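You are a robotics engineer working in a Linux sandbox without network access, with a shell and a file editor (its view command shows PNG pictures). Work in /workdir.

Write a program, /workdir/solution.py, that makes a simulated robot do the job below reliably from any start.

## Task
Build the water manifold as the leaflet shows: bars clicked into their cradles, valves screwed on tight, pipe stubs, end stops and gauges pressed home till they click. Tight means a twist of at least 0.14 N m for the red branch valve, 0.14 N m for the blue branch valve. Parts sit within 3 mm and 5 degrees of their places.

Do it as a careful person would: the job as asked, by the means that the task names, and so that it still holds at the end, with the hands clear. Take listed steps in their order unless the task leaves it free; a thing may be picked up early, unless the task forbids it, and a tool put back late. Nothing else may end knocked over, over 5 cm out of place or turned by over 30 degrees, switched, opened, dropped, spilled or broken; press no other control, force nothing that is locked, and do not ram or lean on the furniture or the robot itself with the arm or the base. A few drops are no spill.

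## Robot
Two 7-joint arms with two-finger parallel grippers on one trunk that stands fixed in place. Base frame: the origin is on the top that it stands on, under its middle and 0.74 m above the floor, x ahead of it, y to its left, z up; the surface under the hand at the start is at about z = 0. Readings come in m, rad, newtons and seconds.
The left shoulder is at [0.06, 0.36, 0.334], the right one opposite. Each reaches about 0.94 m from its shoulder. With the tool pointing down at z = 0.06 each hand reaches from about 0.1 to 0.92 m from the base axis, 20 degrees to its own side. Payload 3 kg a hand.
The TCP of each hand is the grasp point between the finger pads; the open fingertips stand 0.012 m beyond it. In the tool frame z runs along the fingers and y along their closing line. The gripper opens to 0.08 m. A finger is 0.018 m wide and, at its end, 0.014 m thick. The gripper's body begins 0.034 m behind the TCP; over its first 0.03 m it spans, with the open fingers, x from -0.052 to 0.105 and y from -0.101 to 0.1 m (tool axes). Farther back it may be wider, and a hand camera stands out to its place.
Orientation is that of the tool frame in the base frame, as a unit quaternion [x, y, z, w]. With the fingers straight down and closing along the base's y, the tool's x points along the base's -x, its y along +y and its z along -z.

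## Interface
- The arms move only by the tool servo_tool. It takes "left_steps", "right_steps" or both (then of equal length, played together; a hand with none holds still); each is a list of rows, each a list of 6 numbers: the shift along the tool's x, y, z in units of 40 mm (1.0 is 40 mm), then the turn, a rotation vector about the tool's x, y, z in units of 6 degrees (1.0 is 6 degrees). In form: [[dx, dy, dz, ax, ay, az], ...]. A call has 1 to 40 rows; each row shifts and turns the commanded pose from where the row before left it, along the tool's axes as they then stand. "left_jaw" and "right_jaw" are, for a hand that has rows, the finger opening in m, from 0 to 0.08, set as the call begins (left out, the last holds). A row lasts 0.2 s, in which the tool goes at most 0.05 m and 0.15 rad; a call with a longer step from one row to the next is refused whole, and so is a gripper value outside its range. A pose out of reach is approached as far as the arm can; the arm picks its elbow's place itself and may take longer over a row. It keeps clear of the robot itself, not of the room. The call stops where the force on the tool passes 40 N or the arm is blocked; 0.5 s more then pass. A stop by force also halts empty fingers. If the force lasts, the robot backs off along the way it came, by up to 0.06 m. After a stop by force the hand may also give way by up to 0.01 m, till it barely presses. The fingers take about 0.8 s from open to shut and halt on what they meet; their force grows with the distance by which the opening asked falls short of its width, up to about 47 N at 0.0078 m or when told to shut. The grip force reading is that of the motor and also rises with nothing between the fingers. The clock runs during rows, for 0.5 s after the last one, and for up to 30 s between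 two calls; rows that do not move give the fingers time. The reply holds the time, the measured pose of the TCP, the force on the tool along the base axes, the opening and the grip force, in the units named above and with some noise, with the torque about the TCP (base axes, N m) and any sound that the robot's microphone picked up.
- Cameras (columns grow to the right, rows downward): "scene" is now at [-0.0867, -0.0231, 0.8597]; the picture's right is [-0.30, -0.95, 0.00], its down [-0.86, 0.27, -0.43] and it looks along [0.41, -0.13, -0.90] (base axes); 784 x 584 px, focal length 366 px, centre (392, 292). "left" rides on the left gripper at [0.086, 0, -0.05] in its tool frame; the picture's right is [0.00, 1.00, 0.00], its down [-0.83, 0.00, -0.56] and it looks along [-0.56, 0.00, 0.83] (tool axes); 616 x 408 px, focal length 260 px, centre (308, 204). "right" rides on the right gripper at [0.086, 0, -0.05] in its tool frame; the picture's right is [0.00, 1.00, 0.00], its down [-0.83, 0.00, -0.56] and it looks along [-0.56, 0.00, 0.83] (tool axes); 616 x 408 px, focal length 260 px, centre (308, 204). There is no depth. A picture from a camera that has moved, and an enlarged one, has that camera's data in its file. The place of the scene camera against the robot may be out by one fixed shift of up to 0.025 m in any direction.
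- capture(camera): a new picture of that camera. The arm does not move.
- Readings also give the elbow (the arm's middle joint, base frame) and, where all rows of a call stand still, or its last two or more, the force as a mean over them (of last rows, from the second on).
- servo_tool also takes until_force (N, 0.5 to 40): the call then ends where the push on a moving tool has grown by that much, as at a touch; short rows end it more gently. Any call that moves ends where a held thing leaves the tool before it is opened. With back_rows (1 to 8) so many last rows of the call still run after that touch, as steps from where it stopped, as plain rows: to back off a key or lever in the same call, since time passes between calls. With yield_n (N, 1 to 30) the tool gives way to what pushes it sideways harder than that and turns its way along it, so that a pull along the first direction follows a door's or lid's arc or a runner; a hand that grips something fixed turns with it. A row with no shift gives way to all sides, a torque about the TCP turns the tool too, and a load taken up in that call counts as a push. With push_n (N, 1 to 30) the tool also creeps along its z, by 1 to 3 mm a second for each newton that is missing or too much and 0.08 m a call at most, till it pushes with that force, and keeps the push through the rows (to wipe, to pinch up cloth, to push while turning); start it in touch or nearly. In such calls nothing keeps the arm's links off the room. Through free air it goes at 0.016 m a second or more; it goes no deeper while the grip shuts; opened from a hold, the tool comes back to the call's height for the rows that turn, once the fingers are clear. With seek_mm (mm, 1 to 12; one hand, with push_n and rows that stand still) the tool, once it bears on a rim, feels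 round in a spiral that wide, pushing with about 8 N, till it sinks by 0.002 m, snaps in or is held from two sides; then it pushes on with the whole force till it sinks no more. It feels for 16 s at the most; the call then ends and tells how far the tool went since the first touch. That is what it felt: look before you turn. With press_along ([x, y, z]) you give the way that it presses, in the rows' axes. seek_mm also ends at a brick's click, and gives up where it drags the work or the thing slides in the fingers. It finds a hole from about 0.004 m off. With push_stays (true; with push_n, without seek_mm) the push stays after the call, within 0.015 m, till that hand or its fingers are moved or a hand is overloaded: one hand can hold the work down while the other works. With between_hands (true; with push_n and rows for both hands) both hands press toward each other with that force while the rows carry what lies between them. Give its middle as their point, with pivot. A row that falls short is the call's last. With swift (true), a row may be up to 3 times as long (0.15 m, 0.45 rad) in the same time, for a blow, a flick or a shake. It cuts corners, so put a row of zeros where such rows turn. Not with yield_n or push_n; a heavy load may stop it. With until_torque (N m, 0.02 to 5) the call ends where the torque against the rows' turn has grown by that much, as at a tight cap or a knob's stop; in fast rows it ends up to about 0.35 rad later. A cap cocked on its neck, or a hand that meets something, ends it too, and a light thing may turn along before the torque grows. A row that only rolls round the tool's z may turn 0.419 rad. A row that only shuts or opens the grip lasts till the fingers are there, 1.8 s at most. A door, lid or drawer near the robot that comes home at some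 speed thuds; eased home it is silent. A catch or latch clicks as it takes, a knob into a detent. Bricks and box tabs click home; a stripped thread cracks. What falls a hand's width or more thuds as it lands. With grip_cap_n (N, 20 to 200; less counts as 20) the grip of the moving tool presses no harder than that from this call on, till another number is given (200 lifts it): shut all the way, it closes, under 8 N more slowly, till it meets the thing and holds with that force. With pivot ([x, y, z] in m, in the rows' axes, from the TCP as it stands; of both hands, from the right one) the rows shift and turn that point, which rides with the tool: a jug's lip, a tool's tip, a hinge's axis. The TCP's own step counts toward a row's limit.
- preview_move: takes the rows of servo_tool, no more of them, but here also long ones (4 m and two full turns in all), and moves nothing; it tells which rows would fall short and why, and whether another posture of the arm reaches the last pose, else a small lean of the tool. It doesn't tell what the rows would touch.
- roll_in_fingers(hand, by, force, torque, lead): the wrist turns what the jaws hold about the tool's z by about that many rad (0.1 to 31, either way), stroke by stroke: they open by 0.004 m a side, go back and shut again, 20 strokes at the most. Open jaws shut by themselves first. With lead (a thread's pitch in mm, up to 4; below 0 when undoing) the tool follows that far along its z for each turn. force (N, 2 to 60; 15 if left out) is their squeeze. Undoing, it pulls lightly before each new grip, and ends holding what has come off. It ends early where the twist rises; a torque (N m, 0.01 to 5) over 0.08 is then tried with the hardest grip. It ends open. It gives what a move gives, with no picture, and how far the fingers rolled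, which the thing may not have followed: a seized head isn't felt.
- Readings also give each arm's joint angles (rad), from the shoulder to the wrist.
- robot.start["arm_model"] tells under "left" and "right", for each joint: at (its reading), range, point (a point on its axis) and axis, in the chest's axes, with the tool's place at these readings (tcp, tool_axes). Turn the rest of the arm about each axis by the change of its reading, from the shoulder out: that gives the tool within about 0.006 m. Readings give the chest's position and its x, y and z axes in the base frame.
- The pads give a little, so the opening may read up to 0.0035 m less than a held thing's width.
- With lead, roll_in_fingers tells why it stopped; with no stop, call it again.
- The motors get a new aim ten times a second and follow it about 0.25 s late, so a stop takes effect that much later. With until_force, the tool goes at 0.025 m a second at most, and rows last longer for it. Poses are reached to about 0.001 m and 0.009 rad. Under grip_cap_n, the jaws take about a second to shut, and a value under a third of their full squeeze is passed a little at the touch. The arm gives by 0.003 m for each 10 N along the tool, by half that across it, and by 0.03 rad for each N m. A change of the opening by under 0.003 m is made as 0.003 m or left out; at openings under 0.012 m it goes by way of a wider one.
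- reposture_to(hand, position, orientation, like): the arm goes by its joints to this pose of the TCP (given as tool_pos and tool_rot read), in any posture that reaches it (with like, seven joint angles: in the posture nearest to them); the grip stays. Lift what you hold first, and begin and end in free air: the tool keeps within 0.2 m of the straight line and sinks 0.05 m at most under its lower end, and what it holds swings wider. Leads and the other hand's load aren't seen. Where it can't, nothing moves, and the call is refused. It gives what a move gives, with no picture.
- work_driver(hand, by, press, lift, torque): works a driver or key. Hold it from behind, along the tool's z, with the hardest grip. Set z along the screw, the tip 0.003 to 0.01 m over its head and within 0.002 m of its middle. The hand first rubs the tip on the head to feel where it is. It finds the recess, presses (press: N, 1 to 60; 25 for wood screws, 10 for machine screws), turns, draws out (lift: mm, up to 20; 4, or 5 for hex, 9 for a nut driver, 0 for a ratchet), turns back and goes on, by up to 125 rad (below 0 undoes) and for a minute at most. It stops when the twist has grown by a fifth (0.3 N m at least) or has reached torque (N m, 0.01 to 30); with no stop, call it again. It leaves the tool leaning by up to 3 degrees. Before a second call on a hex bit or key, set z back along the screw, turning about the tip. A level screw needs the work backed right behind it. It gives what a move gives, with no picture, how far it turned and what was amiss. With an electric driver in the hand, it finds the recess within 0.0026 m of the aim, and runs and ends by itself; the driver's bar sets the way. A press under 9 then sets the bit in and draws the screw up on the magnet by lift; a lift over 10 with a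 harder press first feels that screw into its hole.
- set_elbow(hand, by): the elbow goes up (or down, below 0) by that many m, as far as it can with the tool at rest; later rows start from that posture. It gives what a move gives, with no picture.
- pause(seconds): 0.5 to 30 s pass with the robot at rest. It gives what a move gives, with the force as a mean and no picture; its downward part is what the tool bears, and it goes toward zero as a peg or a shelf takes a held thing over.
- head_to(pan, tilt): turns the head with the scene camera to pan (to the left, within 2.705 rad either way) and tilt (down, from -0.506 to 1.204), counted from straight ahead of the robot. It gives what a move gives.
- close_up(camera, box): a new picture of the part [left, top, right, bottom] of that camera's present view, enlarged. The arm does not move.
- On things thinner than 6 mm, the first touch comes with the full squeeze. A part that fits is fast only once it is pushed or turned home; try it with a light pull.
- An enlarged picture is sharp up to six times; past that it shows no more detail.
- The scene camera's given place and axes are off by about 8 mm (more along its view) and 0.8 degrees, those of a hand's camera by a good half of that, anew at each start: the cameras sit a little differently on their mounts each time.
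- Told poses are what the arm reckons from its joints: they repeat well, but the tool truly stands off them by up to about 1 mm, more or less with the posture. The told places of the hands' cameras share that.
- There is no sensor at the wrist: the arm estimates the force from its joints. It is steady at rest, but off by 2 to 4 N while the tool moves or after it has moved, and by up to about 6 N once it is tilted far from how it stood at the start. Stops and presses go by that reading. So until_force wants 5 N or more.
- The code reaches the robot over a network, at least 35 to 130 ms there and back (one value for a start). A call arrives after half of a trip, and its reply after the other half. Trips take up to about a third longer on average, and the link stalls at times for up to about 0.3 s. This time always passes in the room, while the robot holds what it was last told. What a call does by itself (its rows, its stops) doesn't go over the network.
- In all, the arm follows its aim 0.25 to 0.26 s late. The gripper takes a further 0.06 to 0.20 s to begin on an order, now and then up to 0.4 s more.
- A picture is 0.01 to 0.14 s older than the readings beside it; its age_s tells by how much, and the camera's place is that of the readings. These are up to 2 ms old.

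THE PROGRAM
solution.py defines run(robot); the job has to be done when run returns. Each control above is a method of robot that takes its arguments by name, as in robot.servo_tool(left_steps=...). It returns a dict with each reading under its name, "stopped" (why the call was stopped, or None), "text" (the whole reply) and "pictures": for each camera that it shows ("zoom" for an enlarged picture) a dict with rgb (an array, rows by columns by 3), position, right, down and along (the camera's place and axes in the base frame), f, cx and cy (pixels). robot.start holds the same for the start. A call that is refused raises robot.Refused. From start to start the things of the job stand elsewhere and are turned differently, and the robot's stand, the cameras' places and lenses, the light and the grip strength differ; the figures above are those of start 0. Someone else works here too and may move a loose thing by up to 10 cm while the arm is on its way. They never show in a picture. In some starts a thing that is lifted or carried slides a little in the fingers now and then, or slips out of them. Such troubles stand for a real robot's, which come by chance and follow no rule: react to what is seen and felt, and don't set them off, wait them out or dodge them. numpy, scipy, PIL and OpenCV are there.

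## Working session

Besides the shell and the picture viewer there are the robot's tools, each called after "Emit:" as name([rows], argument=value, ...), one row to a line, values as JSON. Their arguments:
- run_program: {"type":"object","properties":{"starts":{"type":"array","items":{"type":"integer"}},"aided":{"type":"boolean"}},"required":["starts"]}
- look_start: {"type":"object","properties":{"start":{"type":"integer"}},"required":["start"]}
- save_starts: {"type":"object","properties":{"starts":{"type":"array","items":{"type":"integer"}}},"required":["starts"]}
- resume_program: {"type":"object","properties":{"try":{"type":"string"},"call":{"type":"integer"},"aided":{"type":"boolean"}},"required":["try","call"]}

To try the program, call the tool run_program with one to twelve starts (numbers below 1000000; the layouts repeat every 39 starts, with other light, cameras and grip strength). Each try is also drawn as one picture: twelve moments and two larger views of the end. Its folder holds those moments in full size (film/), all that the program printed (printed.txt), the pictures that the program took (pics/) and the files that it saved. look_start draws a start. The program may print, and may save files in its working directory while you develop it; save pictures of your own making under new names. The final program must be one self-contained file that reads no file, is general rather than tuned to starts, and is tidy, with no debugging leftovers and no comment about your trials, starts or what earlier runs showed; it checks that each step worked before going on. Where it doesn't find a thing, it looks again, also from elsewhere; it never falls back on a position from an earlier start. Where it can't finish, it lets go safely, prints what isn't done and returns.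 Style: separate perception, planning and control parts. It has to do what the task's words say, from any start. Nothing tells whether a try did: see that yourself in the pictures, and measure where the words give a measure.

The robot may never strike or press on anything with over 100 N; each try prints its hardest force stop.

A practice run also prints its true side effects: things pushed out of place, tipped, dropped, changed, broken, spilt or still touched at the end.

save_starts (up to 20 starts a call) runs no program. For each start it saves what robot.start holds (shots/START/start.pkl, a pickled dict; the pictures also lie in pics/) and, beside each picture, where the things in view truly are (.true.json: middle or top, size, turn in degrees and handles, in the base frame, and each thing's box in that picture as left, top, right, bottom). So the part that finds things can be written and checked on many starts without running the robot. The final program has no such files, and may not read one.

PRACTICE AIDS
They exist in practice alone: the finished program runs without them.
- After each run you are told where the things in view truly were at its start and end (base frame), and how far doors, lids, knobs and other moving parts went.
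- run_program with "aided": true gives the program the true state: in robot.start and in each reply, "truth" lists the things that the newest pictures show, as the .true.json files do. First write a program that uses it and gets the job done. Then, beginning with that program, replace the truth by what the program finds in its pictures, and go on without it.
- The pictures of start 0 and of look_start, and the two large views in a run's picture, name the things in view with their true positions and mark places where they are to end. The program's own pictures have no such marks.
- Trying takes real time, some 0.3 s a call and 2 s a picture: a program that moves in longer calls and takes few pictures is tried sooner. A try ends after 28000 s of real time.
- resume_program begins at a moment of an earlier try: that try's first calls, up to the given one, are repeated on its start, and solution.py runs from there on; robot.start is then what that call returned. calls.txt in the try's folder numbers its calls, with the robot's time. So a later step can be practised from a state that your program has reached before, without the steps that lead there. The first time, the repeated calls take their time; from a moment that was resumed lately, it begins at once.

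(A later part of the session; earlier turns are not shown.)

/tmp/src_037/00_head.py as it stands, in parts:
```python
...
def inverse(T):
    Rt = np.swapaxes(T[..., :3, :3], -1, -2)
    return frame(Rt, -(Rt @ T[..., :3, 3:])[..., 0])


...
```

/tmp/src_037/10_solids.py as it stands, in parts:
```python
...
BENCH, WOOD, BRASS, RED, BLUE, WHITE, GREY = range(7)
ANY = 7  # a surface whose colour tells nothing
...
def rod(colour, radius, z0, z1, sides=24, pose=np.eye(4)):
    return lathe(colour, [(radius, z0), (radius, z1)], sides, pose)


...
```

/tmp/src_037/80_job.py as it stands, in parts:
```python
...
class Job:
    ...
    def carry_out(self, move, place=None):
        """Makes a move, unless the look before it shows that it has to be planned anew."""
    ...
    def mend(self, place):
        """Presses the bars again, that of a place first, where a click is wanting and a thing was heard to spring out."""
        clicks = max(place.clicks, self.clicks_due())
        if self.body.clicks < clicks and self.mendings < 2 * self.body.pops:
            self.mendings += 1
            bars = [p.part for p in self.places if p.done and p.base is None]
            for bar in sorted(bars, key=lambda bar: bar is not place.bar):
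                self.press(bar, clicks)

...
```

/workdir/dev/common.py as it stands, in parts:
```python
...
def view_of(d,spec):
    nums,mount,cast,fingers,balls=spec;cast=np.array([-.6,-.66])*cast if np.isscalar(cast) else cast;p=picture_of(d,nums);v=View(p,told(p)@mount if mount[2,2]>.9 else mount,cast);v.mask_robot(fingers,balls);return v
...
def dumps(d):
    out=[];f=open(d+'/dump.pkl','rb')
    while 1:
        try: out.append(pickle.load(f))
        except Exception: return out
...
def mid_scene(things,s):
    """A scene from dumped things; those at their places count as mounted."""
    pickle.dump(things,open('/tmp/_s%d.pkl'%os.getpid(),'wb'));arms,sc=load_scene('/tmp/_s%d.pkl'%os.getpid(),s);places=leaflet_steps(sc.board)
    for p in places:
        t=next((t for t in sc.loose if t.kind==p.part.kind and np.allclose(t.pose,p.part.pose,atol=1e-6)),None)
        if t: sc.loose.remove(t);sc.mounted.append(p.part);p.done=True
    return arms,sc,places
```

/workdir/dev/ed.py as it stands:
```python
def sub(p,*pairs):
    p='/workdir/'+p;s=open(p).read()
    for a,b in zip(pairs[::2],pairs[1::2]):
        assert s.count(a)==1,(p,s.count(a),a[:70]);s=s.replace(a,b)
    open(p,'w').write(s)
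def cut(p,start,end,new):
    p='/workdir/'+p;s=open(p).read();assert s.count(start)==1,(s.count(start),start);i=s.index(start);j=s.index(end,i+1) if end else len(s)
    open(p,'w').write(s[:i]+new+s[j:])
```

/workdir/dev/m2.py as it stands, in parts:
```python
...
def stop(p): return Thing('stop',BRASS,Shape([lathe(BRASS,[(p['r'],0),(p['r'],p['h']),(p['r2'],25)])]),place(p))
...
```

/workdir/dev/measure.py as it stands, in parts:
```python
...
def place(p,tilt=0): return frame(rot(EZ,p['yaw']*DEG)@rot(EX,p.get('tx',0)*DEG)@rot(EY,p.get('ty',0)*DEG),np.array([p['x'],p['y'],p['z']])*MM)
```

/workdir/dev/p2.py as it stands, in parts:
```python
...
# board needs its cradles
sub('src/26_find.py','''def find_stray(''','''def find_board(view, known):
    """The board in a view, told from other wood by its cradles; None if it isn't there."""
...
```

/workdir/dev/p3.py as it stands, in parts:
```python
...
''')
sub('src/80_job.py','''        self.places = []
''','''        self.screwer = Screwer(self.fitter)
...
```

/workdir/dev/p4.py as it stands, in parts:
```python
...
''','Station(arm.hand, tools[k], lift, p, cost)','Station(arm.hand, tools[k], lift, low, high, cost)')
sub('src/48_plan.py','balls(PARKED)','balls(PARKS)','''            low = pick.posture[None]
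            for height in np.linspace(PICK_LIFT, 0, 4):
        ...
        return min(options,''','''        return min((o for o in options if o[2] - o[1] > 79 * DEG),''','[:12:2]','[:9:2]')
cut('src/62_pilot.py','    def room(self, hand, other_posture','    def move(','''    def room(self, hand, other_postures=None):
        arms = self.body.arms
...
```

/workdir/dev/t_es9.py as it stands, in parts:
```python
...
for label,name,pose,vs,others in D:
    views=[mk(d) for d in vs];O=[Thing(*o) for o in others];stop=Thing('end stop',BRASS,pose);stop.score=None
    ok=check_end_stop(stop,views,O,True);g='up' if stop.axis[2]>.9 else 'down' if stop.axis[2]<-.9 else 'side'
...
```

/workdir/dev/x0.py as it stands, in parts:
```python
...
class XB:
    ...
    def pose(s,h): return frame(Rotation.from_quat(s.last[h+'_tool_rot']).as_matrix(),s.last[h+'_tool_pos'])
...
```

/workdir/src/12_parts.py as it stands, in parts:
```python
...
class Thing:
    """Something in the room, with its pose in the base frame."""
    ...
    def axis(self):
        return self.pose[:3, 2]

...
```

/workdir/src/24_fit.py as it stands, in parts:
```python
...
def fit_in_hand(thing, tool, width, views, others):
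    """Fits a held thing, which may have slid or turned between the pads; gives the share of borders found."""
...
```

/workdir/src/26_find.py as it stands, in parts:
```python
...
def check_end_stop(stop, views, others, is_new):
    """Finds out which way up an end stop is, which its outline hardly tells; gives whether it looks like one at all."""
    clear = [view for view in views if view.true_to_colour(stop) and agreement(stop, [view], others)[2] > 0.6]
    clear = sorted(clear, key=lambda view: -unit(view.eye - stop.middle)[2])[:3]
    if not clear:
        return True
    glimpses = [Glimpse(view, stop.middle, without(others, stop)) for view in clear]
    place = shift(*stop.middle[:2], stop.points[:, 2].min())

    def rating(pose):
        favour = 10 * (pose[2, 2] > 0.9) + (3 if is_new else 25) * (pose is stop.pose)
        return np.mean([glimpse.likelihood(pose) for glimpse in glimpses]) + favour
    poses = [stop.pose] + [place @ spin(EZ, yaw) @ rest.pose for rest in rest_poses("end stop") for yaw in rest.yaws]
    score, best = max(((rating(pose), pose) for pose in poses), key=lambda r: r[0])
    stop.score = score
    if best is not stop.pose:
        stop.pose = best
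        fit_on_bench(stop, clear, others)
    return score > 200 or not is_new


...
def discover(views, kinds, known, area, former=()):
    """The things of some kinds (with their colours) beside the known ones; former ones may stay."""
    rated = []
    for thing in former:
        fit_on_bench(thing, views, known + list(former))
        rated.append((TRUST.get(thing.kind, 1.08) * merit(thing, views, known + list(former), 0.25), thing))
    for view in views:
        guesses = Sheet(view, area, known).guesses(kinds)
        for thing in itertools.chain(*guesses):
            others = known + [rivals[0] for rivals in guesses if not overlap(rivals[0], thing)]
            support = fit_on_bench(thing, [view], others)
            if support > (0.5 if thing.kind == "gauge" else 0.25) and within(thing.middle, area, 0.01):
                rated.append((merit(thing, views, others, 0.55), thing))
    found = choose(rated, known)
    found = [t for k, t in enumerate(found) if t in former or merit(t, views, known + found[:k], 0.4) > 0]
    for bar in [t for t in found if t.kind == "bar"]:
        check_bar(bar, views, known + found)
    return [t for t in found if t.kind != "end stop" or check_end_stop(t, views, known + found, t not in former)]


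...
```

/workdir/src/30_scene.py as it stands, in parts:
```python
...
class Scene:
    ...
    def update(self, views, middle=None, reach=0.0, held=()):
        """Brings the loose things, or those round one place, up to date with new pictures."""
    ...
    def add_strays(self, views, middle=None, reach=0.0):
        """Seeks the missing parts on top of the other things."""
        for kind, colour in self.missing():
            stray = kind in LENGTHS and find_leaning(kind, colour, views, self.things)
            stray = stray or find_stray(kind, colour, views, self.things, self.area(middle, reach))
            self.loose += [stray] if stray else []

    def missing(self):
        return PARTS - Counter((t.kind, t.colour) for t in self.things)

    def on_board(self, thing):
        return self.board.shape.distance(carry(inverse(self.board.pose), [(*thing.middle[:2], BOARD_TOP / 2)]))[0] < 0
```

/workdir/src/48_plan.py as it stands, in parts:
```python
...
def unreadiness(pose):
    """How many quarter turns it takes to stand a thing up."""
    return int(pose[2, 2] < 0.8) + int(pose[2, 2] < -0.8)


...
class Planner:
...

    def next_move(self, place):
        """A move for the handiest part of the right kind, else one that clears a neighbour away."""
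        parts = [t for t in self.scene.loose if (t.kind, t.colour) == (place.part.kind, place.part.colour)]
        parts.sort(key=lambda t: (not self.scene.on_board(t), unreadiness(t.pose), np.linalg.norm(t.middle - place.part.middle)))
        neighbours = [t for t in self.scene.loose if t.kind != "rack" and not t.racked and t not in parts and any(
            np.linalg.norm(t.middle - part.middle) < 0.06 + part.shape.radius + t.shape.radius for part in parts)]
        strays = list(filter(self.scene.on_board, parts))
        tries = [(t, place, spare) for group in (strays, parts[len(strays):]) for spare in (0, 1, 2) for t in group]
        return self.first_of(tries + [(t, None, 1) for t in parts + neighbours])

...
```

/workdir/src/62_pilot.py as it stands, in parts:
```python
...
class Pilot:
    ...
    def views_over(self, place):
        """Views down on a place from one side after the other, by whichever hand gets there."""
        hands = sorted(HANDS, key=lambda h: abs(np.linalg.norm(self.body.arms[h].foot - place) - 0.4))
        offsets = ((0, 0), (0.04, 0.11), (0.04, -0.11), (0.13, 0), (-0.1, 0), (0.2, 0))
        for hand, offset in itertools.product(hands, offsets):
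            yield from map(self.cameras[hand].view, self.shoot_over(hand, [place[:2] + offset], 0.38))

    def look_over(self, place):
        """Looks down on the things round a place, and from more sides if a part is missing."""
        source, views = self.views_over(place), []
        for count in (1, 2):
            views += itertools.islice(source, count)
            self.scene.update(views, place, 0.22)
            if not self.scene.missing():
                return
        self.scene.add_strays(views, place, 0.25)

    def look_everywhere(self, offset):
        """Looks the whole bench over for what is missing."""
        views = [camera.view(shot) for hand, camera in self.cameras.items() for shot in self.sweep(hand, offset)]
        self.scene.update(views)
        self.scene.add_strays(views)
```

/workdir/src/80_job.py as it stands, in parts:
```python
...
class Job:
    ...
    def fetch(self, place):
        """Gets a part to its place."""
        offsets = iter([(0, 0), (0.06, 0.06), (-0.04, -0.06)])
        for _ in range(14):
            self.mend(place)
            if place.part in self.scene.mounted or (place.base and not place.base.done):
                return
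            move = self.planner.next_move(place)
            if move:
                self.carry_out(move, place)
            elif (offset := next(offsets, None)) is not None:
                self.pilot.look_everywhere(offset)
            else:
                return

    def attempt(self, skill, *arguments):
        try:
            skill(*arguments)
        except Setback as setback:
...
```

```bash
cd /workdir && python3 - <<'EOF'
import sys;sys.path.insert(0,'dev')
from ed import *
sub('src/26_find.py','''support > (0.5 if thing.kind == "gauge" else 0.25)''','''support > (0.5 if thing.kind == "gauge" and thing.axis[2] > 0.9 else 0.25)''')
cut('src/62_pilot.py','    def look_over(self, place):','    def look_everywhere','''    def look_over(self, place):
        """Looks down on the things round a place from three sides."""
        views = list(itertools.islice(self.views_over(place), 3))
        self.scene.update(views, place, 0.22)
        self.scene.add_strays(views, place, 0.25)

''')
sub('src/80_job.py','''            if move:
                self.carry_out(move, place)
            elif (offset := next(offsets, None)) is not None:
                self.pilot.look_everywhere(offset)
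            else:
                return
''','''            if move:
                self.carry_out(move, place)
            elif (offset := next(offsets, None)) is None:
                return
            elif self.scene.missing():
                self.pilot.look_everywhere(offset)
            else:
                for part in self.planner.parts_for(place):
                    self.pilot.look_over(part.middle + np.r_[offset, 0])
''')
sub('src/48_plan.py','''    def next_move(self, place):
        """A move for the handiest part of the right kind, else one that clears a neighbour away."""
        parts = [t for t in self.scene.loose if (t.kind, t.colour) == (place.part.kind, place.part.colour)]
        parts.sort(key=lambda t: (not self.scene.on_board(t), unreadiness(t.pose), np.linalg.norm(t.middle - place.part.middle)))
''','''    def parts_for(self, place):
        """The loose parts that fit a place: first any that lie on the board, then the handiest."""
        def order(part):
            return not self.scene.on_board(part), unreadiness(part.pose), np.linalg.norm(part.middle - place.part.middle)
        return sorted((t for t in self.scene.loose if (t.kind, t.colour) == (place.part.kind, place.part.colour)), key=order)

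    def next_move(self, place):
        """A move for the handiest part of the right kind, else one that clears a neighbour away."""
        parts = self.parts_for(place)
''')
EOF
cat dev/trace.py; cat dev/t_plan.py; cat src/60_body.py
```

```text
# ---------------- development tracing ----------------
import time,pickle,traceback,os
_L=open('log.txt','w');_J={}
def _log(*a):
    t=_J['job'].body.reading['t'] if _J else 0
    print('%6.1f #%d'%(t,_J.get('n',0)),*a,file=_L,flush=True)
def _mm(v): return np.round(np.asarray(v)*1000,1).tolist()
def _dg(v): return np.round(np.asarray(v)/DEG,1).tolist()
def _d(A,B):
    D=inverse(A)@B;return _mm(D[:3,3]),_dg(rotvec(D[:3,:3]))
def _wrap(cls,name,before=None,after=None):
    old=getattr(cls,name)
    def new(self,*a,**k):
        c=before(self,*a,**k) if before else None
        r=old(self,*a,**k)
        if after: after(self,c,r,*a,**k)
        return r
    setattr(cls,name,new)
def _wire(v,things,name):
    im=np.ascontiguousarray(v.rgb[...,::-1])
    for t in things:
        P,n,i=outline(v,t,things,count=500)
        for u in v.project(P).round().astype(int): im[u[1],u[0]]=(0,255,0)
    cv2.imwrite('o%04d_%s.jpg'%(_J['n'],name),im)
class _R:
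    def __init__(s,r): s.r=r;s.start=r.start;s.Refused=r.Refused
    def __getattr__(s,n):
        f=getattr(s.r,n)
        def g(**k):
            _J['n']=_J.get('n',0)+1
            try: r=f(**k)
            except s.r.Refused as e: _J['n']-=1;_log('REFUSED',n,str(e)[:40]);raise
            for p in (r.get('pictures') or {}).values(): p['nums']=[_J.get('p',0)];_J['p']=_J.get('p',0)+1
            if n=='roll_in_fingers' or r.get('heard') or r.get('stopped'):
                h=k.get('hand') or ('left' if 'left_steps' in k else 'right')
                st=str(r.get('stopped'));st=st.replace('the force on the tool changed by as much as was asked','touch').split(';')[0][-70:]
                _log('   ',n[:5],st,'heard',r.get('heard'),'pos',_mm(r.get(h+'_tool_pos',0)),'F',r.get(h+'_force'),'w',r.get(h+'_gripper_width'),*(('rolled',r.get('fingers rolled'),r.get('strokes'),'M',r.get(h+'_moment')) if n[0:2]=='ro' else ()))
            return r
        return g
def _scene(j): return [(t.kind,t.colour,t.pose) for t in j.scene.things]
_wrap(Pilot,'survey',None,lambda s,c,r:(_log('survey',len(s.scene.loose),'missing',dict(s.scene.missing()),'board',_mm(s.scene.board.pose[:3,3]),[_mm(c.on_tool[:3,3]) for c in s.cameras.values()]),pickle.dump(_scene(s),open('scene.pkl','wb'))))
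_wrap(Pilot,'look_over',lambda s,p:_log('LOOK_OVER',_mm(p)))
_wrap(Pilot,'look_everywhere',lambda s,p:_log('LOOK_EVERYWHERE',dict(s.scene.missing())))
_wrap(Planner,'next_move',lambda s,p:time.process_time(),lambda s,c,m,p:(_log('PLAN',p.part,'%.0fs'%(time.process_time()-c),*((m.hand,m.way,m.thing,_mm(m.thing.middle),'w',_mm(m.grasp.width),'lean',_dg([lean_of(m.pick.tool),lean_of(m.drop.tool)]),'to',_mm(m.drop.tool[:3,3]),'cost %.1f'%m.cost) if m else ('NONE',))),pickle.dump(_scene(s),open('scene_last.pkl','wb'))))
_fp=Body.fine_picture
def _fine(s,h): p=_fp(s,h);p['nums']=list(range(p['nums'][0],p['nums'][0]+4));return p
Body.fine_picture=_fine
def _cv(s,c,v,shot): v.spec=(shot.picture.get('nums'),None,s.cast,[carry(shot.tool,f.corners) for f in hand_shape(round(shot.opening/MM)).solids[:4]],shot.balls);v.cam=s
_wrap(Camera,'view',None,_cv)
_D=open('dump.pkl','wb')
def _dump(tag,views,things,extra): pickle.dump((tag,_J['n'],[(v.spec[0],v.pose)+v.spec[2:] for v in views],[(t.kind,t.colour,t.pose) for t in things],extra),_D);_D.flush()
def _str(s,c,r,views,*a):
    new=[t for t in s.loose if t not in c[0]];_log('  STRAYS %.0fs'%(time.process_time()-c[1]),[(str(t),_mm(t.middle),t.pose[2,:3].round(2).tolist()) for t in new],'missing',dict(s.missing()))
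    if views: _wire(views[0],s.things,'stray')
_wrap(Scene,'add_strays',lambda s,v,*a:(_dump('stray',v,s.things,a),(list(s.loose),time.process_time()))[1],_str)
_wrap(Scene,'confirm',None,lambda s,c,r,t,v:r or (_log('  UNCONFIRMED',t,_mm(t.middle)),_wire(v[0],s.things,'unconf')))
def _upd(s,c,r,views,*a):
    new=[t for t in s.loose if t not in c];gone=[t for t in c if t not in s.loose]
    if a and views and (new or gone):
        _log('  update new',[(str(t),_mm(t.middle),round(t.axis[2],1)) for t in new],'gone',[(str(t),_mm(t.middle)) for t in gone]);_wire(views[0],s.things,'upd')
_wrap(Scene,'update',lambda s,v,*a:(_dump('update',v,s.things,a[:2]),list(s.loose))[1],_upd)
_wrap(Fitter,'approach',None,lambda s,c,r,m:_log('  approach',None if r is None else _d(m.grasp.tool,r)))
_wrap(Fitter,'take',None,lambda s,c,r,m,t:_log('  took w',s.body.width(m.hand),s.body.reading[m.hand+'_gripper_force']))
_fih=fit_in_hand
def fit_in_hand(thing,tool,w,views,others):
    p=thing.pose;_dump('hold',views,others,(thing.kind,thing.colour,p,tool,w));r=_fih(thing,tool,w,views,others);D=inverse(tool)@thing.pose@inverse(p)@tool
    _log('  hold %.2f'%r,_mm(D[:3,3]),_dg(rotvec(D[:3,:3])));_J['views']=views;_wire(views[-1],[thing]+others,'hold');return r
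def _aim(s,c,r,p):
    _J['home']=r;part=r@s.hold;_log('  aim part-nominal',_mm(part[:3,3]-p.part.pose[:3,3]),'tool',_mm(r[:3,3]))
_wrap(Fitter,'aim',None,_aim)
_wrap(Fitter,"seek",None,lambda s,c,r,h,home:_log('  SEEK left',_mm(r),_mm(s.body.tool(h)[:3,3]-home[:3,3])))
_wrap(Fitter,'press',None,lambda s,c,r,h,z,*m:_log('  press',r,'F',(s.body.force(h)-z).round(0).tolist(),'zero',z.round(0).tolist()))
def _rel(s,lift):
    if s.move.way=='mount' and 'home' in _J: _log('  release at home+',_mm(s.body.tool(s.move.hand)[:3,3]-_J['home'][:3,3]),_d(_J['home'],s.body.tool(s.move.hand))[1])
_wrap(Fitter,'release',_rel)
_wrap(Fitter,'press_home',lambda s,p,c:_log('PRESS_HOME',p,s.body.clicks,c))
_wrap(Job,'undo',lambda s,p:_log('UNDO',p.part,_mm(p.part.middle)))
_wrap(Screwer,'study',None,lambda s,c,r:_log('  valve %.2f'%r[1],*_d(s.valve.pose,r[0].pose)))
_wrap(Screwer,'screw',lambda s:_log('SCREW',s.valve,_mm(s.valve.pose[:3,3])),lambda s,c,r:_log('  screwed',s.place.tight,round(s.place.turns,2),'FINAL YAW',_d(s.valve.pose,s.study()[0].pose)[1][2]))
_wrap(Planner,'pressing_station',None,lambda s,c,r,p:_log('  pressing',r and (r.hand,_mm(carry(inverse(p.pose),r.tool[:3,3])),_dg(lean_of(r.tool)),round(r.cost,1))))
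def _guard(s,p):
    if time.process_time()-_J['c0']>1200 or time.time()-_J['t0']>8000: raise RuntimeError('dev guard')
_wrap(Job,'fetch',_guard)
_wrap(Planner,'next_move',_guard)
_wrap(Planner,'turning_station',None,lambda s,c,r,*a:_log('  turning',r and (r[0].hand,_dg(r[1:]),round(r[0].cost,1))))
_wrap(Fitter,'ease_in',lambda s,h,z,f,d:(s.body.tool(h)[2,3]-f,s.body.tool(h)[:3,3]),lambda s,c,r,h,z,f,d:c[0]>SUNK['bar'] and _log('  EASED from',_mm(c[0]),'way',d.round(1).tolist(),'moved',_mm(s.body.tool(h)[:3,3]-c[1])))
_wrap(Fitter,'put_on',None,lambda s,c,r,p:_log('  on:' if s.body.tool(s.move.hand)[2,3]-r[1]<SUNK[p.part.kind] else '  NOT SEATED','above',_mm(s.body.tool(s.move.hand)[2,3]-r[1]),'F',(s.body.force(s.move.hand)-r[0]).round(1).tolist()))
_wrap(Body,'reaches',None,lambda s,c,r,h,g:r or _log('  NO REACH',h,_mm(g[:3,3]),s.posture(h).tolist()))
def _sw(s,c,r,h,q,*a):
    if np.abs(s.posture(h)-q).max()>.3: _log('  POSTURE OFF',h,q.round(2).tolist(),s.posture(h).round(2).tolist())
_wrap(Body,'swing',None,_sw)
_C=open('calls.pkl','wb')
def _call(s,c,r,name,**k):
    pickle.dump((_J['n'],name,k,{a:b for a,b in r.items() if a not in('pictures','text')}),_C);_C.flush()
_wrap(Body,'call',None,_call)
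_wrap(Job,'recover',lambda s,h,e:_log('SETBACK',h,e,'w',s.body.width(h)))
def run(robot):
    t0=_J['t0']=time.time();_J['c0']=time.process_time();job=_J['job']=Job(_R(robot))
    try: job.work()
    except Exception as e: _log('CRASH',traceback.format_exc());print('CRASH',repr(e))
    job.finish();_log('END',[str(p.part) for p in job.places if not p.done],'real',round(time.time()-t0),'cpu',round(time.process_time()))
from common import *
def scene_of(s):
    fs=sorted(glob.glob('/workdir/runs/03[3-9]_start%d/scene.pkl'%s)+glob.glob('/workdir/runs/0[4-9]?_start%d/scene.pkl'%s))
    return load_scene(fs[-1] if fs else '/workdir/v/scene%d.pkl'%s,s)
def dry(arms,sc,only=None):
    post={h:PARKED for h in HANDS};P=Planner(arms,sc,post.get);out=[]
    places=leaflet_steps(sc.board)
    for t in list(P.hemmed_in(places)):
        m=P.first_of([(t,None,1)]);out.append('HEM %s %s'%(t,m and round(m.cost)))
        if m: m.thing.pose=m.target
    for place in places:
        if only and place.part.kind not in only: continue
        for k in range(6):
            t0=time.time();m=P.next_move(place);dt=time.time()-t0
            if m is None: out.append('FAIL '+str(place.part));sc.mounted.append(place.part);break
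            if m.cost>12 or dt>8 or m.way=='slide' or m.grasp.slack<.012 or os.environ.get('V'):
              out.append('%s%s%s %d>%d c%.0f%s'%(m.pick.hand[0].upper(),{RED:'r',BLUE:'b'}.get(m.thing.colour,''),m.thing.kind[:2],round(lean_of(m.pick.tool)/DEG)*np.sign(m.pick.tool[2,0]),round(lean_of(m.drop.tool)/DEG)*np.sign(m.drop.tool[2,0]),m.cost,' t%.0f'%dt if dt>8 else '')+{'mount':'','carry':'~','slide':' SLIDE'}[m.way]+' CRAMP'*(m.grasp.slack<.012))
            post[m.pick.hand]=m.drop.posture;post[other(m.pick.hand)]=PARKED
            if m.way=='mount': sc.loose.remove(m.thing);sc.mounted.append(place.part);break
            m.thing.pose=at_rest(m.thing.kind,m.target,BOARD_TOP*sc.on_board(Thing(m.thing.kind,m.thing.colour,m.target)))
        else: out.append('LOOP '+str(place.part));sc.mounted.append(place.part)
        if place.part.kind=='valve':
            r=P.turning_station(carry(place.part.pose,Screwer.HEIGHT*EZ),Screwer.OPENING)
            if r is None or r[2]-r[1]<2.2: out.append('TURN %s %s'%(place.part.middle[:2],r and (r[0].hand,round((r[2]-r[1])/DEG))))
        elif not P.pressing_station(place.part): out.append('NOPRESS %s'%place.part)
    return out
if __name__=='__main__':
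  for s in map(int,sys.argv[1:]):
    t0=time.time();out=dry(*scene_of(s),only=os.environ.get('ONLY','').split(',') if 'ONLY' in os.environ else None);print(s,round(time.time()-t0),' | '.join(out),flush=True)


# ======================================================================================
# Control: the robot's calls
# ======================================================================================

GIVE = np.array([0.12, 0.12, 0.3]) * MM  # how far the arm yields for each newton
PLAY = 0.9 * MM  # the arm follows its aim no closer than this


class Setback(Exception):
    """A step did not work out, and the job may go on another way."""


class OutOfReach(Setback):
    """The arm can't do what was planned; nothing has been touched."""


class Body:
    """Moves the arms and keeps their newest readings."""
    ROW_UNITS = np.repeat([40 * MM, 6 * DEG], 3)

    def __init__(self, robot):
        self.robot, self.reading, self.reply = robot, dict(robot.start), {}
        self.snaps = self.pops = 0  # how many things have been heard to click home, and to pop out
        self.arms = {hand: Arm(robot.start, hand) for hand in HANDS}
        self.aims = {hand: self.tool(hand) for hand in HANDS}  # the commanded poses, from which servo rows count

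    def call(self, name, **arguments):
        self.reply = getattr(self.robot, name)(**arguments)
        self.reading.update(self.reply)
        heard = str(self.reply.get("heard", ""))
        self.snaps, self.pops = self.snaps + heard.count("snap"), self.pops + heard.count("pop")
        return self.reply

    @property
    def clicks(self):
        return self.snaps - self.pops

    def tool(self, hand):
        return frame(Rotation.from_quat(self.reading[hand + "_tool_rot"]).as_matrix(), self.reading[hand + "_tool_pos"])

    def posture(self, hand):
        return np.array(self.reading[hand + "_joint angles"])

    def width(self, hand):
        return self.reading[hand + "_gripper_width"]

    def force(self, hand):
        return np.array(self.reply.get(hand + "_mean force", self.reading[hand + "_force"]))

    def moment(self, hand):
        return np.array(self.reading[hand + "_moment"])

    def balls(self, hand):
        return self.arms[hand].balls(self.posture(hand))

    def rest(self, seconds=0.5):
        self.call("pause", seconds=seconds)

    def note_aim(self, hand, aim):
        """Notes the commanded pose; an arm that was stopped or fell short aims where it is."""
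        distance, angle = gap(aim, self.tool(hand))
        self.aims[hand] = self.tool(hand) if self.reply["stopped"] or distance > 20 * MM or angle > 0.1 else aim

    def rows(self, hand, poses, step, turn):
        """Servo rows through a list of poses."""
        rows, here = [], self.aims[hand]
        for goal in poses:
            distance, angle = gap(here, goal)
            for pose in between(here, goal, int(max(distance / step, angle / turn)) + 1):
                move = inverse(here) @ pose
                rows.append(np.r_[move[:3, 3], rotvec(move[:3, :3])] / self.ROW_UNITS)
                here = pose
        return np.array(rows).tolist()

    def reaches(self, hand, goal):
        """Whether the robot itself deems a straight way to a pose possible."""
        rows = self.rows(hand, [goal], 0.02, 0.3)
        return f"{hand} hand would fall short" not in self.robot.preview_move(**{hand + "_steps": rows})

    def servo(self, hand, rows, jaw=None, **options):
        if jaw is not None:
            options[hand + "_jaw"] = float(jaw)
        self.call("servo_tool", **{hand + "_steps": rows}, **options)
        if "push_n" in options:
            self.note_aim(hand, raised(self.tool(hand), -GIVE[2] * options["push_n"]))
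        else:
            self.note_aim(hand, functools.reduce(np.matmul, map(twist, rows * self.ROW_UNITS), self.aims[hand]))
        return self.reply["stopped"]

    def glide(self, hand, *poses, step=0.02, turn=0.1, still=0, **options):
        """Moves the tool on straight lines; tells why it was stopped, if it was."""
        rows = self.rows(hand, poses, step, turn) + [[0.0] * 6] * still
        for first in range(0, len(rows), 40):
            stopped = self.servo(hand, rows[first:first + 40], **options)
            if stopped:
                return stopped
        return None

    def stay(self, hand, rows=1, **options):
        return self.servo(hand, [[0.0] * 6] * rows, **options)

    def nudge(self, hand, offset):
        """Shifts the commanded pose by an offset in the base frame, and waits for the force to settle."""
        return self.glide(hand, shift(*offset) @ self.aims[hand], step=3 * MM, still=3)

    def settle(self, hand, goal):
        """Brings the free tool to a pose, and takes out what it stands off by more than the arm's play."""
        self.glide(hand, goal, step=5 * MM, still=2)
        off = self.tool(hand)[:3, 3] - goal[:3, 3]
        if np.abs(off).max() > PLAY:
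            self.nudge(hand, -off * (np.abs(off) > PLAY))

    def roll(self, hand, angle, offset=None):
        """Rolls the tool about its z: swiftly, or slowly with a small shift (base frame) on the way."""
        n = int(abs(angle) / (0.4 if offset is None else 0.12)) + 1
        along = np.zeros(3) if offset is None else offset @ self.tool(hand)[:3, :3]
        return self.servo(hand, [[*along / (n * 40 * MM), 0.0, 0.0, angle / (n * 6 * DEG)]] * n)

    def set_jaws(self, hand, opening):
        """Sets the empty fingers; they can't make a small change, and go by way of a narrower opening."""
        if 1.5 * MM < abs(self.width(hand) - opening) < 4 * MM and opening > 0.02:
            self.stay(hand, jaw=opening - 8 * MM)
        if abs(self.width(hand) - opening) > 3 * MM:
            self.stay(hand, jaw=opening)

    def swing(self, hand, posture, tool=None, splits=2):
        """Goes by the joints to a posture; where the robot finds no way, by halves, and at last on a straight line."""
        arm = self.arms[hand]
        goal = arm.tool_pose(posture) if tool is None else tool
        try:
            reply = self.call("reposture_to", hand=hand, position=goal[:3, 3].tolist(), like=posture.tolist(),
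                              orientation=Rotation.from_matrix(goal[:3, :3]).as_quat().tolist())
        except self.robot.Refused as refusal:
            if splits:
                self.swing(hand, (self.posture(hand) + posture) / 2, None, splits - 1)
                self.swing(hand, posture, tool, splits - 1)
            elif self.glide(hand, goal, still=1) or gap(self.tool(hand), goal)[0] > 5 * MM:
                raise OutOfReach(f"the {hand} arm can't get there") from refusal
        else:
            self.note_aim(hand, goal)
            if reply["stopped"]:
                raise Setback(f"the {hand} arm was stopped: {reply['stopped']}")

    def travel(self, hand, route, tool=None):
        """Follows a route of postures in legs that are nearly straight for the tool."""
        arm, legs = self.arms[hand], []
        for a, b in zip(route, route[1:]):
            for n in range(1, 9):
                ends = a + np.linspace(0, 1, 2 * n + 1)[:, None] * (b - a)
                places = arm.tool_pose(ends)[:, :3, 3]
                bulge = np.linalg.norm(places[1::2] - (places[:-1:2] + places[2::2]) / 2, axis=1)
                if bulge.max() < 0.04 and np.abs(b - a)[:6].max() / n < 1.3:
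                    break
            legs += list(ends[2::2])
        for k, posture in enumerate(legs):
            self.swing(hand, posture, tool if k == len(legs) - 1 else None)

    def picture(self, hand, box=None):
        if box is None:
            return self.robot.capture(camera=hand)["pictures"][hand]
        return self.robot.close_up(camera=hand, box=[float(v) for v in box])["pictures"]["zoom"]

    def fine_picture(self, hand):
        """The whole view at twice its size, put together from four enlarged quarters."""
        h, w = np.array(self.robot.start["pictures"][hand]["rgb"].shape[:2]) / 2
        quarters = [[self.picture(hand, (x, y, x + w, y + h)) for x in (0, w)] for y in (0, h)]
        return {**quarters[0][0], "rgb": np.vstack([np.hstack([q["rgb"] for q in row]) for row in quarters])}
```

```bash
cd /workdir && python3 - <<'EOF'
import sys;sys.path.insert(0,'dev')
from ed import *
sub('src/80_job.py','''        if self.body.clicks < clicks and self.mendings < 2 * self.body.pops:
''','''        if self.body.clicks >= clicks:
            self.mendings = 2 * self.body.pops
        elif self.mendings < 2 * self.body.pops:
''')
sub('src/26_find.py','''    stop.score = score
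''','')
EOF
cat > dev/t_sur2.py <<'EOF'
from common import *
for d in sys.argv[1:]:
    s=int(d.split('start')[1]);R=[r for r in dumps(d) if r[0]=='update'];rec=R[0]
    arms,sc,places=mid_scene(rec[3],s);views=[view_of(d,x) for x in rec[2]];t0=time.time();sc.update(views);t1=time.time()
    old=[Thing(*t) for t in R[1][3]] if len(R)>1 else []
    diff=[(str(t),(t.middle*1e3).round()) for t in sc.loose if not any(o.kind==t.kind and np.linalg.norm(o.middle-t.middle)<.003 and abs(o.axis@t.axis)>.98 for o in old)]
    print(d[-11:],len(sc.loose),dict(sc.missing()),'%.0fs'%(t1-t0),'odd caps',[(str(t),t.axis.round(1)) for t in sc.loose if t.kind in('end stop','gauge') and t.axis[2]<.9],'diff',diff,flush=True)
EOF
(timeout 570 python3 dev/t_sur2.py runs/037_start{39,40,41,42,43,44} > v/o1.txt 2>&1 &  timeout 570 python3 dev/t_sur2.py runs/037_start{46,47,49,50,51,52} > v/o2.txt 2>&1; wait); cat v/o1.txt v/o2.txt; cat dev/t_hold.py
```

```text
037_start39 22 {} 38s odd caps [] diff [('rack', array([ 422., -481.,   12.])), ('blue long stub', array([ 421., -541.,   55.])), ('blue short stub', array([ 422., -481.,   40.])), ('blue short stub', array([ 424., -421.,   40.]))]
037_start40 23 {} 45s odd caps [('gauge', array([-0.7,  0.7,  0.3]))] diff [('gauge', array([ 819., -910.,   18.]))]
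037_start41 22 {} 42s odd caps [] diff []
037_start42 22 {} 36s odd caps [] diff []
037_start43 22 {} 39s odd caps [] diff []
037_start44 22 {} 38s odd caps [] diff []
037_start46 22 {} 42s odd caps [] diff []
Traceback (most recent call last):
  File "/workdir/dev/t_sur2.py", line 3, in <module>
    s=int(d.split('start')[1]);R=[r for r in dumps(d) if r[0]=='update'];rec=R[0]
                                                                             ~^^^
IndexError: list index out of range
import sys,re,glob
for d in sorted(glob.glob('/workdir/runs/%s_start*'%sys.argv[1])):
    cur=None;rows=[]
    for l in open(d+'/log.txt'):
        m=re.match(r'\s*[\d.]+ #(\d+) (.*)',l)
        if not m: continue
        s=m[2].strip()
        if s.startswith('PLAN'):
            k=re.search(r'mount (.*?) \[.*lean \[([\d.]+), ([\d.]+)\]',s);cur=None
            if k: cur=dict(n=m[1],kind=k[1],lean=(k[2],k[3]),ev=[]);rows.append(cur)
        elif cur is not None:
            if s.startswith('hold'):
                v=eval('['+s[10:].replace('] [','],[')+']')
                if max(map(abs,v[1]))>2.5 or max(map(abs,v[0]))>1.5: cur['ev'].append('H%s%s%s'%(s[5:9],v[0],v[1]))
            elif s.startswith('SEEK'): cur['ev'].append('S'+s[9:])
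            elif s.startswith('NOT SEATED'): cur['ev'].append('NS'+s.split()[3])
            elif s.startswith('on:') and float(s.split()[2])>3 and 'valve' not in cur['kind']: cur['ev'].append('ON'+s.split()[2])
            elif 'heard pop' in s: cur['ev'].append('POP')
            elif s.startswith('SETBACK'): cur['ev'].append('SB '+s[8:60])
            elif s.startswith('PRESS_HOME') and 'bar' not in cur['kind']: cur['ev'].append('PH')
    for r in rows:
        if r['ev'] and re.search(sys.argv[2],r['kind']): print(d.split('start')[1],r['n'],r['kind'],*r['lean'],' '.join(r['ev']).replace(', ',' ')[:210])
```

```bash
cd /workdir && python3 - <<'EOF'
import sys;sys.path.insert(0,'dev')
from ed import *
sub('src/26_find.py','''thing.kind == "gauge" and thing.axis[2] > 0.9 else''','''thing.kind == "gauge" and thing.axis[2] > -0.9 else''')
EOF
(timeout 570 python3 dev/t_sur2.py runs/037_start{40,49,50} runs/040_start{47,0,6} > v/o1.txt 2>&1 &  timeout 570 python3 dev/t_sur2.py runs/037_start{51,52} runs/040_start{14,19} runs/036_start{16,34,35} > v/o2.txt 2>&1; wait); cat v/o1.txt v/o2.txt
cat > dev/t_hold2.py <<'EOF'
from common import *
# repeat the in-hand fits of caps and compare with the log
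import re
for d in sys.argv[1:]:
    log={int(m[1]):m[2] for l in open(d+'/log.txt') if (m:=re.match(r'\s*[\d.]+ #(\d+)\s+hold (.*)',l))}
    for tag,n,specs,things,extra in dumps(d):
        if tag=='hold' and extra[0] in('gauge','end stop'):
            k,c,p,tool,w=extra;t=Thing(k,c,p);r=fit_in_hand(t,tool,w,[view_of(d,x) for x in specs],[Thing(*o) for o in things]);D=inverse(tool)@t.pose@inverse(p)@tool
            print(d[-7:],n,k,'%.2f'%r,(D[:3,3]*1e3).round(1),'| was',log.get(n))
EOF
timeout 300 python3 dev/t_hold2.py runs/037_start{41,44}
```

```text
037_start40 22 {} 46s odd caps [] diff []
037_start49 22 {} 41s odd caps [] diff []
037_start50 22 {} 41s odd caps [] diff []
040_start47 22 {} 37s odd caps [] diff []
/040_start0 22 {} 40s odd caps [] diff []
/040_start6 22 {} 40s odd caps [] diff []
037_start51 22 {} 40s odd caps [] diff []
037_start52 22 {} 39s odd caps [] diff []
040_start14 22 {} 45s odd caps [] diff []
040_start19 22 {} 41s odd caps [] diff []
036_start16 22 {} 37s odd caps [] diff []
036_start34 22 {} 41s odd caps [] diff []
036_start35 22 {} 41s odd caps [] diff []
start41 1716 end stop 1.00 [ 0.9 -0.   0.9] | was 0.99 [0.6, -0.0, 0.8] [-0.0, 0.0, -0.0]
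start41 1720 end stop 1.00 [0.1 0.1 0.1] | was 0.99 [-0.1, -0.0, 0.1] [-0.0, 0.0, 0.0]
start41 1764 end stop 0.99 [0.4 0.2 0.4] | was 0.99 [0.1, 0.2, 0.3] [-0.0, 0.0, -0.0]
start41 1768 end stop 1.00 [0.2 0.  0.2] | was 0.99 [-0.1, -0.0, 0.1] [-0.0, 0.0, 0.0]
start41 1815 end stop 0.97 [0.4 0.2 0.3] | was 1.00 [0.2, 0.2, 0.2] [0.0, 0.0, 0.0]
start41 1819 end stop 0.99 [0.2 0.  0.1] | was 0.98 [-0.1, -0.0, 0.1] [0.0, 0.0, 0.0]
start41 1868 end stop 1.00 [0.4 0.2 0.3] | was 1.00 [0.1, 0.1, 0.3] [0.0, 0.0, -0.0]
start41 1872 end stop 1.00 [0.2 0.  0.1] | was 1.00 [-0.1, -0.0, 0.1] [0.0, 0.0, -0.0]
start41 1919 gauge 0.92 [ 0.8  0.2 -0.1] | was 0.93 [0.2, 0.1, 0.1] [-0.0, -0.1, -0.0]
start41 1923 gauge 0.93 [ 0.8  0.1 -0.3] | was 0.94 [0.2, 0.0, -0.1] [-0.0, -0.1, -0.0]
start41 1979 gauge 0.91 [ 0.9  0.2 -0.1] | was 0.94 [0.2, 0.2, 0.2] [0.0, -0.1, -0.0]
start41 1983 gauge 0.91 [ 0.8  0.  -0.3] | was 0.93 [0.1, 0.0, -0.0] [0.0, -0.1, 0.0]
start44 1761 end stop 1.00 [ 0.5 -0.2  0.5] | was 1.00 [0.3, -0.2, 0.4] [0.0, 0.0, -0.0]
start44 1765 end stop 0.98 [ 0.1 -0.   0. ] | was 0.99 [-0.1, -0.0, -0.0] [-0.0, -0.0, 0.0]
start44 1821 end stop 0.99 [-0.5 -0.1 -0.6] | was 0.99 [-0.8, -0.0, -0.7] [-0.0, 0.0, 0.0]
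start44 1825 end stop 0.99 [ 0.3 -0.   0. ] | was 1.00 [0.0, -0.0, -0.0] [-0.0, 0.0, 0.0]
start44 1868 end stop 1.00 [ 0.7 -0.2  0.4] | was 1.00 [0.4, -0.2, 0.3] [0.0, 0.0, 0.0]
start44 1872 end stop 1.00 [0.2 0.  0. ] | was 1.00 [0.0, 0.0, 0.0] [0.0, -0.0, 0.0]
start44 1915 end stop 1.00 [ 0.9 -0.   0.8] | was 0.99 [0.7, -0.0, 0.7] [0.0, 0.0, 0.0]
start44 1919 end stop 0.98 [ 0.1 -0.   0.2] | was 0.99 [-0.1, 0.0, 0.1] [0.0, 0.0, -0.0]
start44 1959 gauge 0.87 [ 0.8 -0.1  0.1] | was 0.91 [0.2, -0.1, 0.4] [-0.0, -0.0, 0.0]
start44 1963 gauge 0.87 [ 0.6 -0.  -0.3] | was 0.92 [-0.1, -0.0, 0.0] [-0.0, -0.0, -0.0]
start44 2017 gauge 0.90 [ 0.6 -0.1 -0.6] | was 0.91 [0.2, -0.1, -0.5] [-0.0, -0.1, 0.0]
start44 2021 gauge 0.91 [ 0.7 -0.1 -0.4] | was 0.90 [0.2, -0.1, -0.2] [-0.0, -0.1, -0.0]
```

```bash
cd /workdir && diff /tmp/src_037/12_parts.py src/12_parts.py; diff /tmp/src_037/24_fit.py src/24_fit.py
```

```text
47,52c47,49
< @functools.cache
< def end_stop_shading():
<     """An end stop's lip, ring, bore and body, and how bright these and the bench round them look."""
<     solids = [rod(BRASS, 12.3, 0, 1.4), rod(BRASS, 12.4, 1.4, 4.4), rod(BRASS, 8.2, -0.1, 1),
<               lathe(BRASS, [(12.3, 4.4), (12.4, 22.5), (10.2, 25)])]
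<     return Shape(solids), np.array([1, 0.1, 0.65, 0.9, 0], np.float32)
---
> def socket():
>     """The open end of an end stop or a gauge: its dark ring, its rim and its bore."""
>     return [rod(ANY, 12.4, 0, 4), rod(BRASS, 12, -0.03, 0.5), rod(BRASS, 8, -0.06, 0.5, 12)]
92,94c89,91
<             "end stop": lambda: Shape([rod(ANY, 12.4, 0, 3.5), lathe(BRASS, [(12.3, 3.5), (12.4, 22.5), (10.2, 25)])]),
<             "gauge": lambda: Shape([rod(ANY, 12.4, 0, 3.5), rod(BRASS, 12.2, 3.5, 25), rod(ANY, 20.9, 25, 39),
<                                     rod(WHITE, 20.5, 39, 40)])}[kind]()
---
>             "end stop": lambda: Shape(socket() + [lathe(BRASS, [(12.3, 4), (12.4, 22.5), (10.2, 25)])]),
>             "gauge": lambda: Shape(socket() + [rod(BRASS, 12.2, 4, 25), rod(GREY, 19.5, 24.9, 26), rod(ANY, 20.9, 25, 39),
>                                                rod(WHITE, 20.5, 39, 40)])}[kind]()
137c137
<     level, view = np.sqrt(cv2.GaussianBlur(grey, (0, 0), 0.8)), View(pictures[0], on_tool)
---
>     level, view = np.sqrt(cv2.GaussianBlur(grey, (0, 0), 0.8)), View(pictures[0], on_tool, (0, 0))
174c174
<                      [0, 0, 0, 0, 0, 0, 0],
---
>                      [-1, 0, -0.7, -1, -1, 1, 1],
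176c176
< TELLING = np.array([0, 1, 1, 2.5, 2.5, 1, 0, 0], np.float32)  # the weight of each colour
---
> TELLING = np.array([0, 1, 1, 2.5, 2.5, 1, 1, 0], np.float32)  # the weight of each colour
```

```bash
cd /workdir && python3 - <<'EOF'
import sys;sys.path.insert(0,'dev')
from ed import *
sub('src/12_parts.py','rod(ANY, 12.4, 0, 4)','rod(ANY, 12.4, 0, 3.5)','[(12.3, 4), (12.4, 22.5)','[(12.3, 3.5), (12.4, 22.5)','rod(BRASS, 12.2, 4, 25)','rod(BRASS, 12.2, 3.5, 25)')
EOF
sed -i 's/;stop.score=None/;stop.score=0/' dev/t_es9.py
(timeout 300 python3 dev/t_hold2.py runs/037_start41 > v/o1.txt & timeout 500 python3 dev/t_es9.py > v/o2.txt; wait); cat v/o1.txt v/o2.txt
```

```text
start41 1716 end stop 0.99 [ 0.7 -0.   0.8] | was 0.99 [0.6, -0.0, 0.8] [-0.0, 0.0, -0.0]
start41 1720 end stop 0.99 [-0.1 -0.   0.1] | was 0.99 [-0.1, -0.0, 0.1] [-0.0, 0.0, 0.0]
start41 1764 end stop 0.99 [0.1 0.2 0.3] | was 0.99 [0.1, 0.2, 0.3] [-0.0, 0.0, -0.0]
start41 1768 end stop 0.99 [-0.1 -0.   0.1] | was 0.99 [-0.1, -0.0, 0.1] [-0.0, 0.0, 0.0]
start41 1815 end stop 1.00 [0.2 0.2 0.2] | was 1.00 [0.2, 0.2, 0.2] [0.0, 0.0, 0.0]
start41 1819 end stop 0.99 [-0.1 -0.   0.1] | was 0.98 [-0.1, -0.0, 0.1] [0.0, 0.0, 0.0]
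start41 1868 end stop 1.00 [0.1 0.1 0.3] | was 1.00 [0.1, 0.1, 0.3] [0.0, 0.0, -0.0]
start41 1872 end stop 1.00 [-0.1 -0.   0.1] | was 1.00 [-0.1, -0.0, 0.1] [0.0, 0.0, -0.0]
start41 1919 gauge 0.93 [0.2 0.2 0.2] | was 0.93 [0.2, 0.1, 0.1] [-0.0, -0.1, -0.0]
start41 1923 gauge 0.95 [ 0.2  0.1 -0. ] | was 0.94 [0.2, 0.0, -0.1] [-0.0, -0.1, -0.0]
start41 1979 gauge 0.94 [0.2 0.2 0.2] | was 0.94 [0.2, 0.2, 0.2] [0.0, -0.1, -0.0]
start41 1983 gauge 0.93 [ 0.1  0.1 -0. ] | was 0.93 [0.1, 0.0, -0.0] [0.0, -0.1, 0.0]
side up True 1 near2 1 0
side up True 2 near1 1 0
side up True 10 far1. 1 0
side up True 15 near2 1 0
side up True 49 2080 1 0
up side False 036_start19 near1747 1 0
up side False 037_start49 near1895 1 0
141.49767231941223 [0. 0. 0. 0. 0. 0.] 0
```

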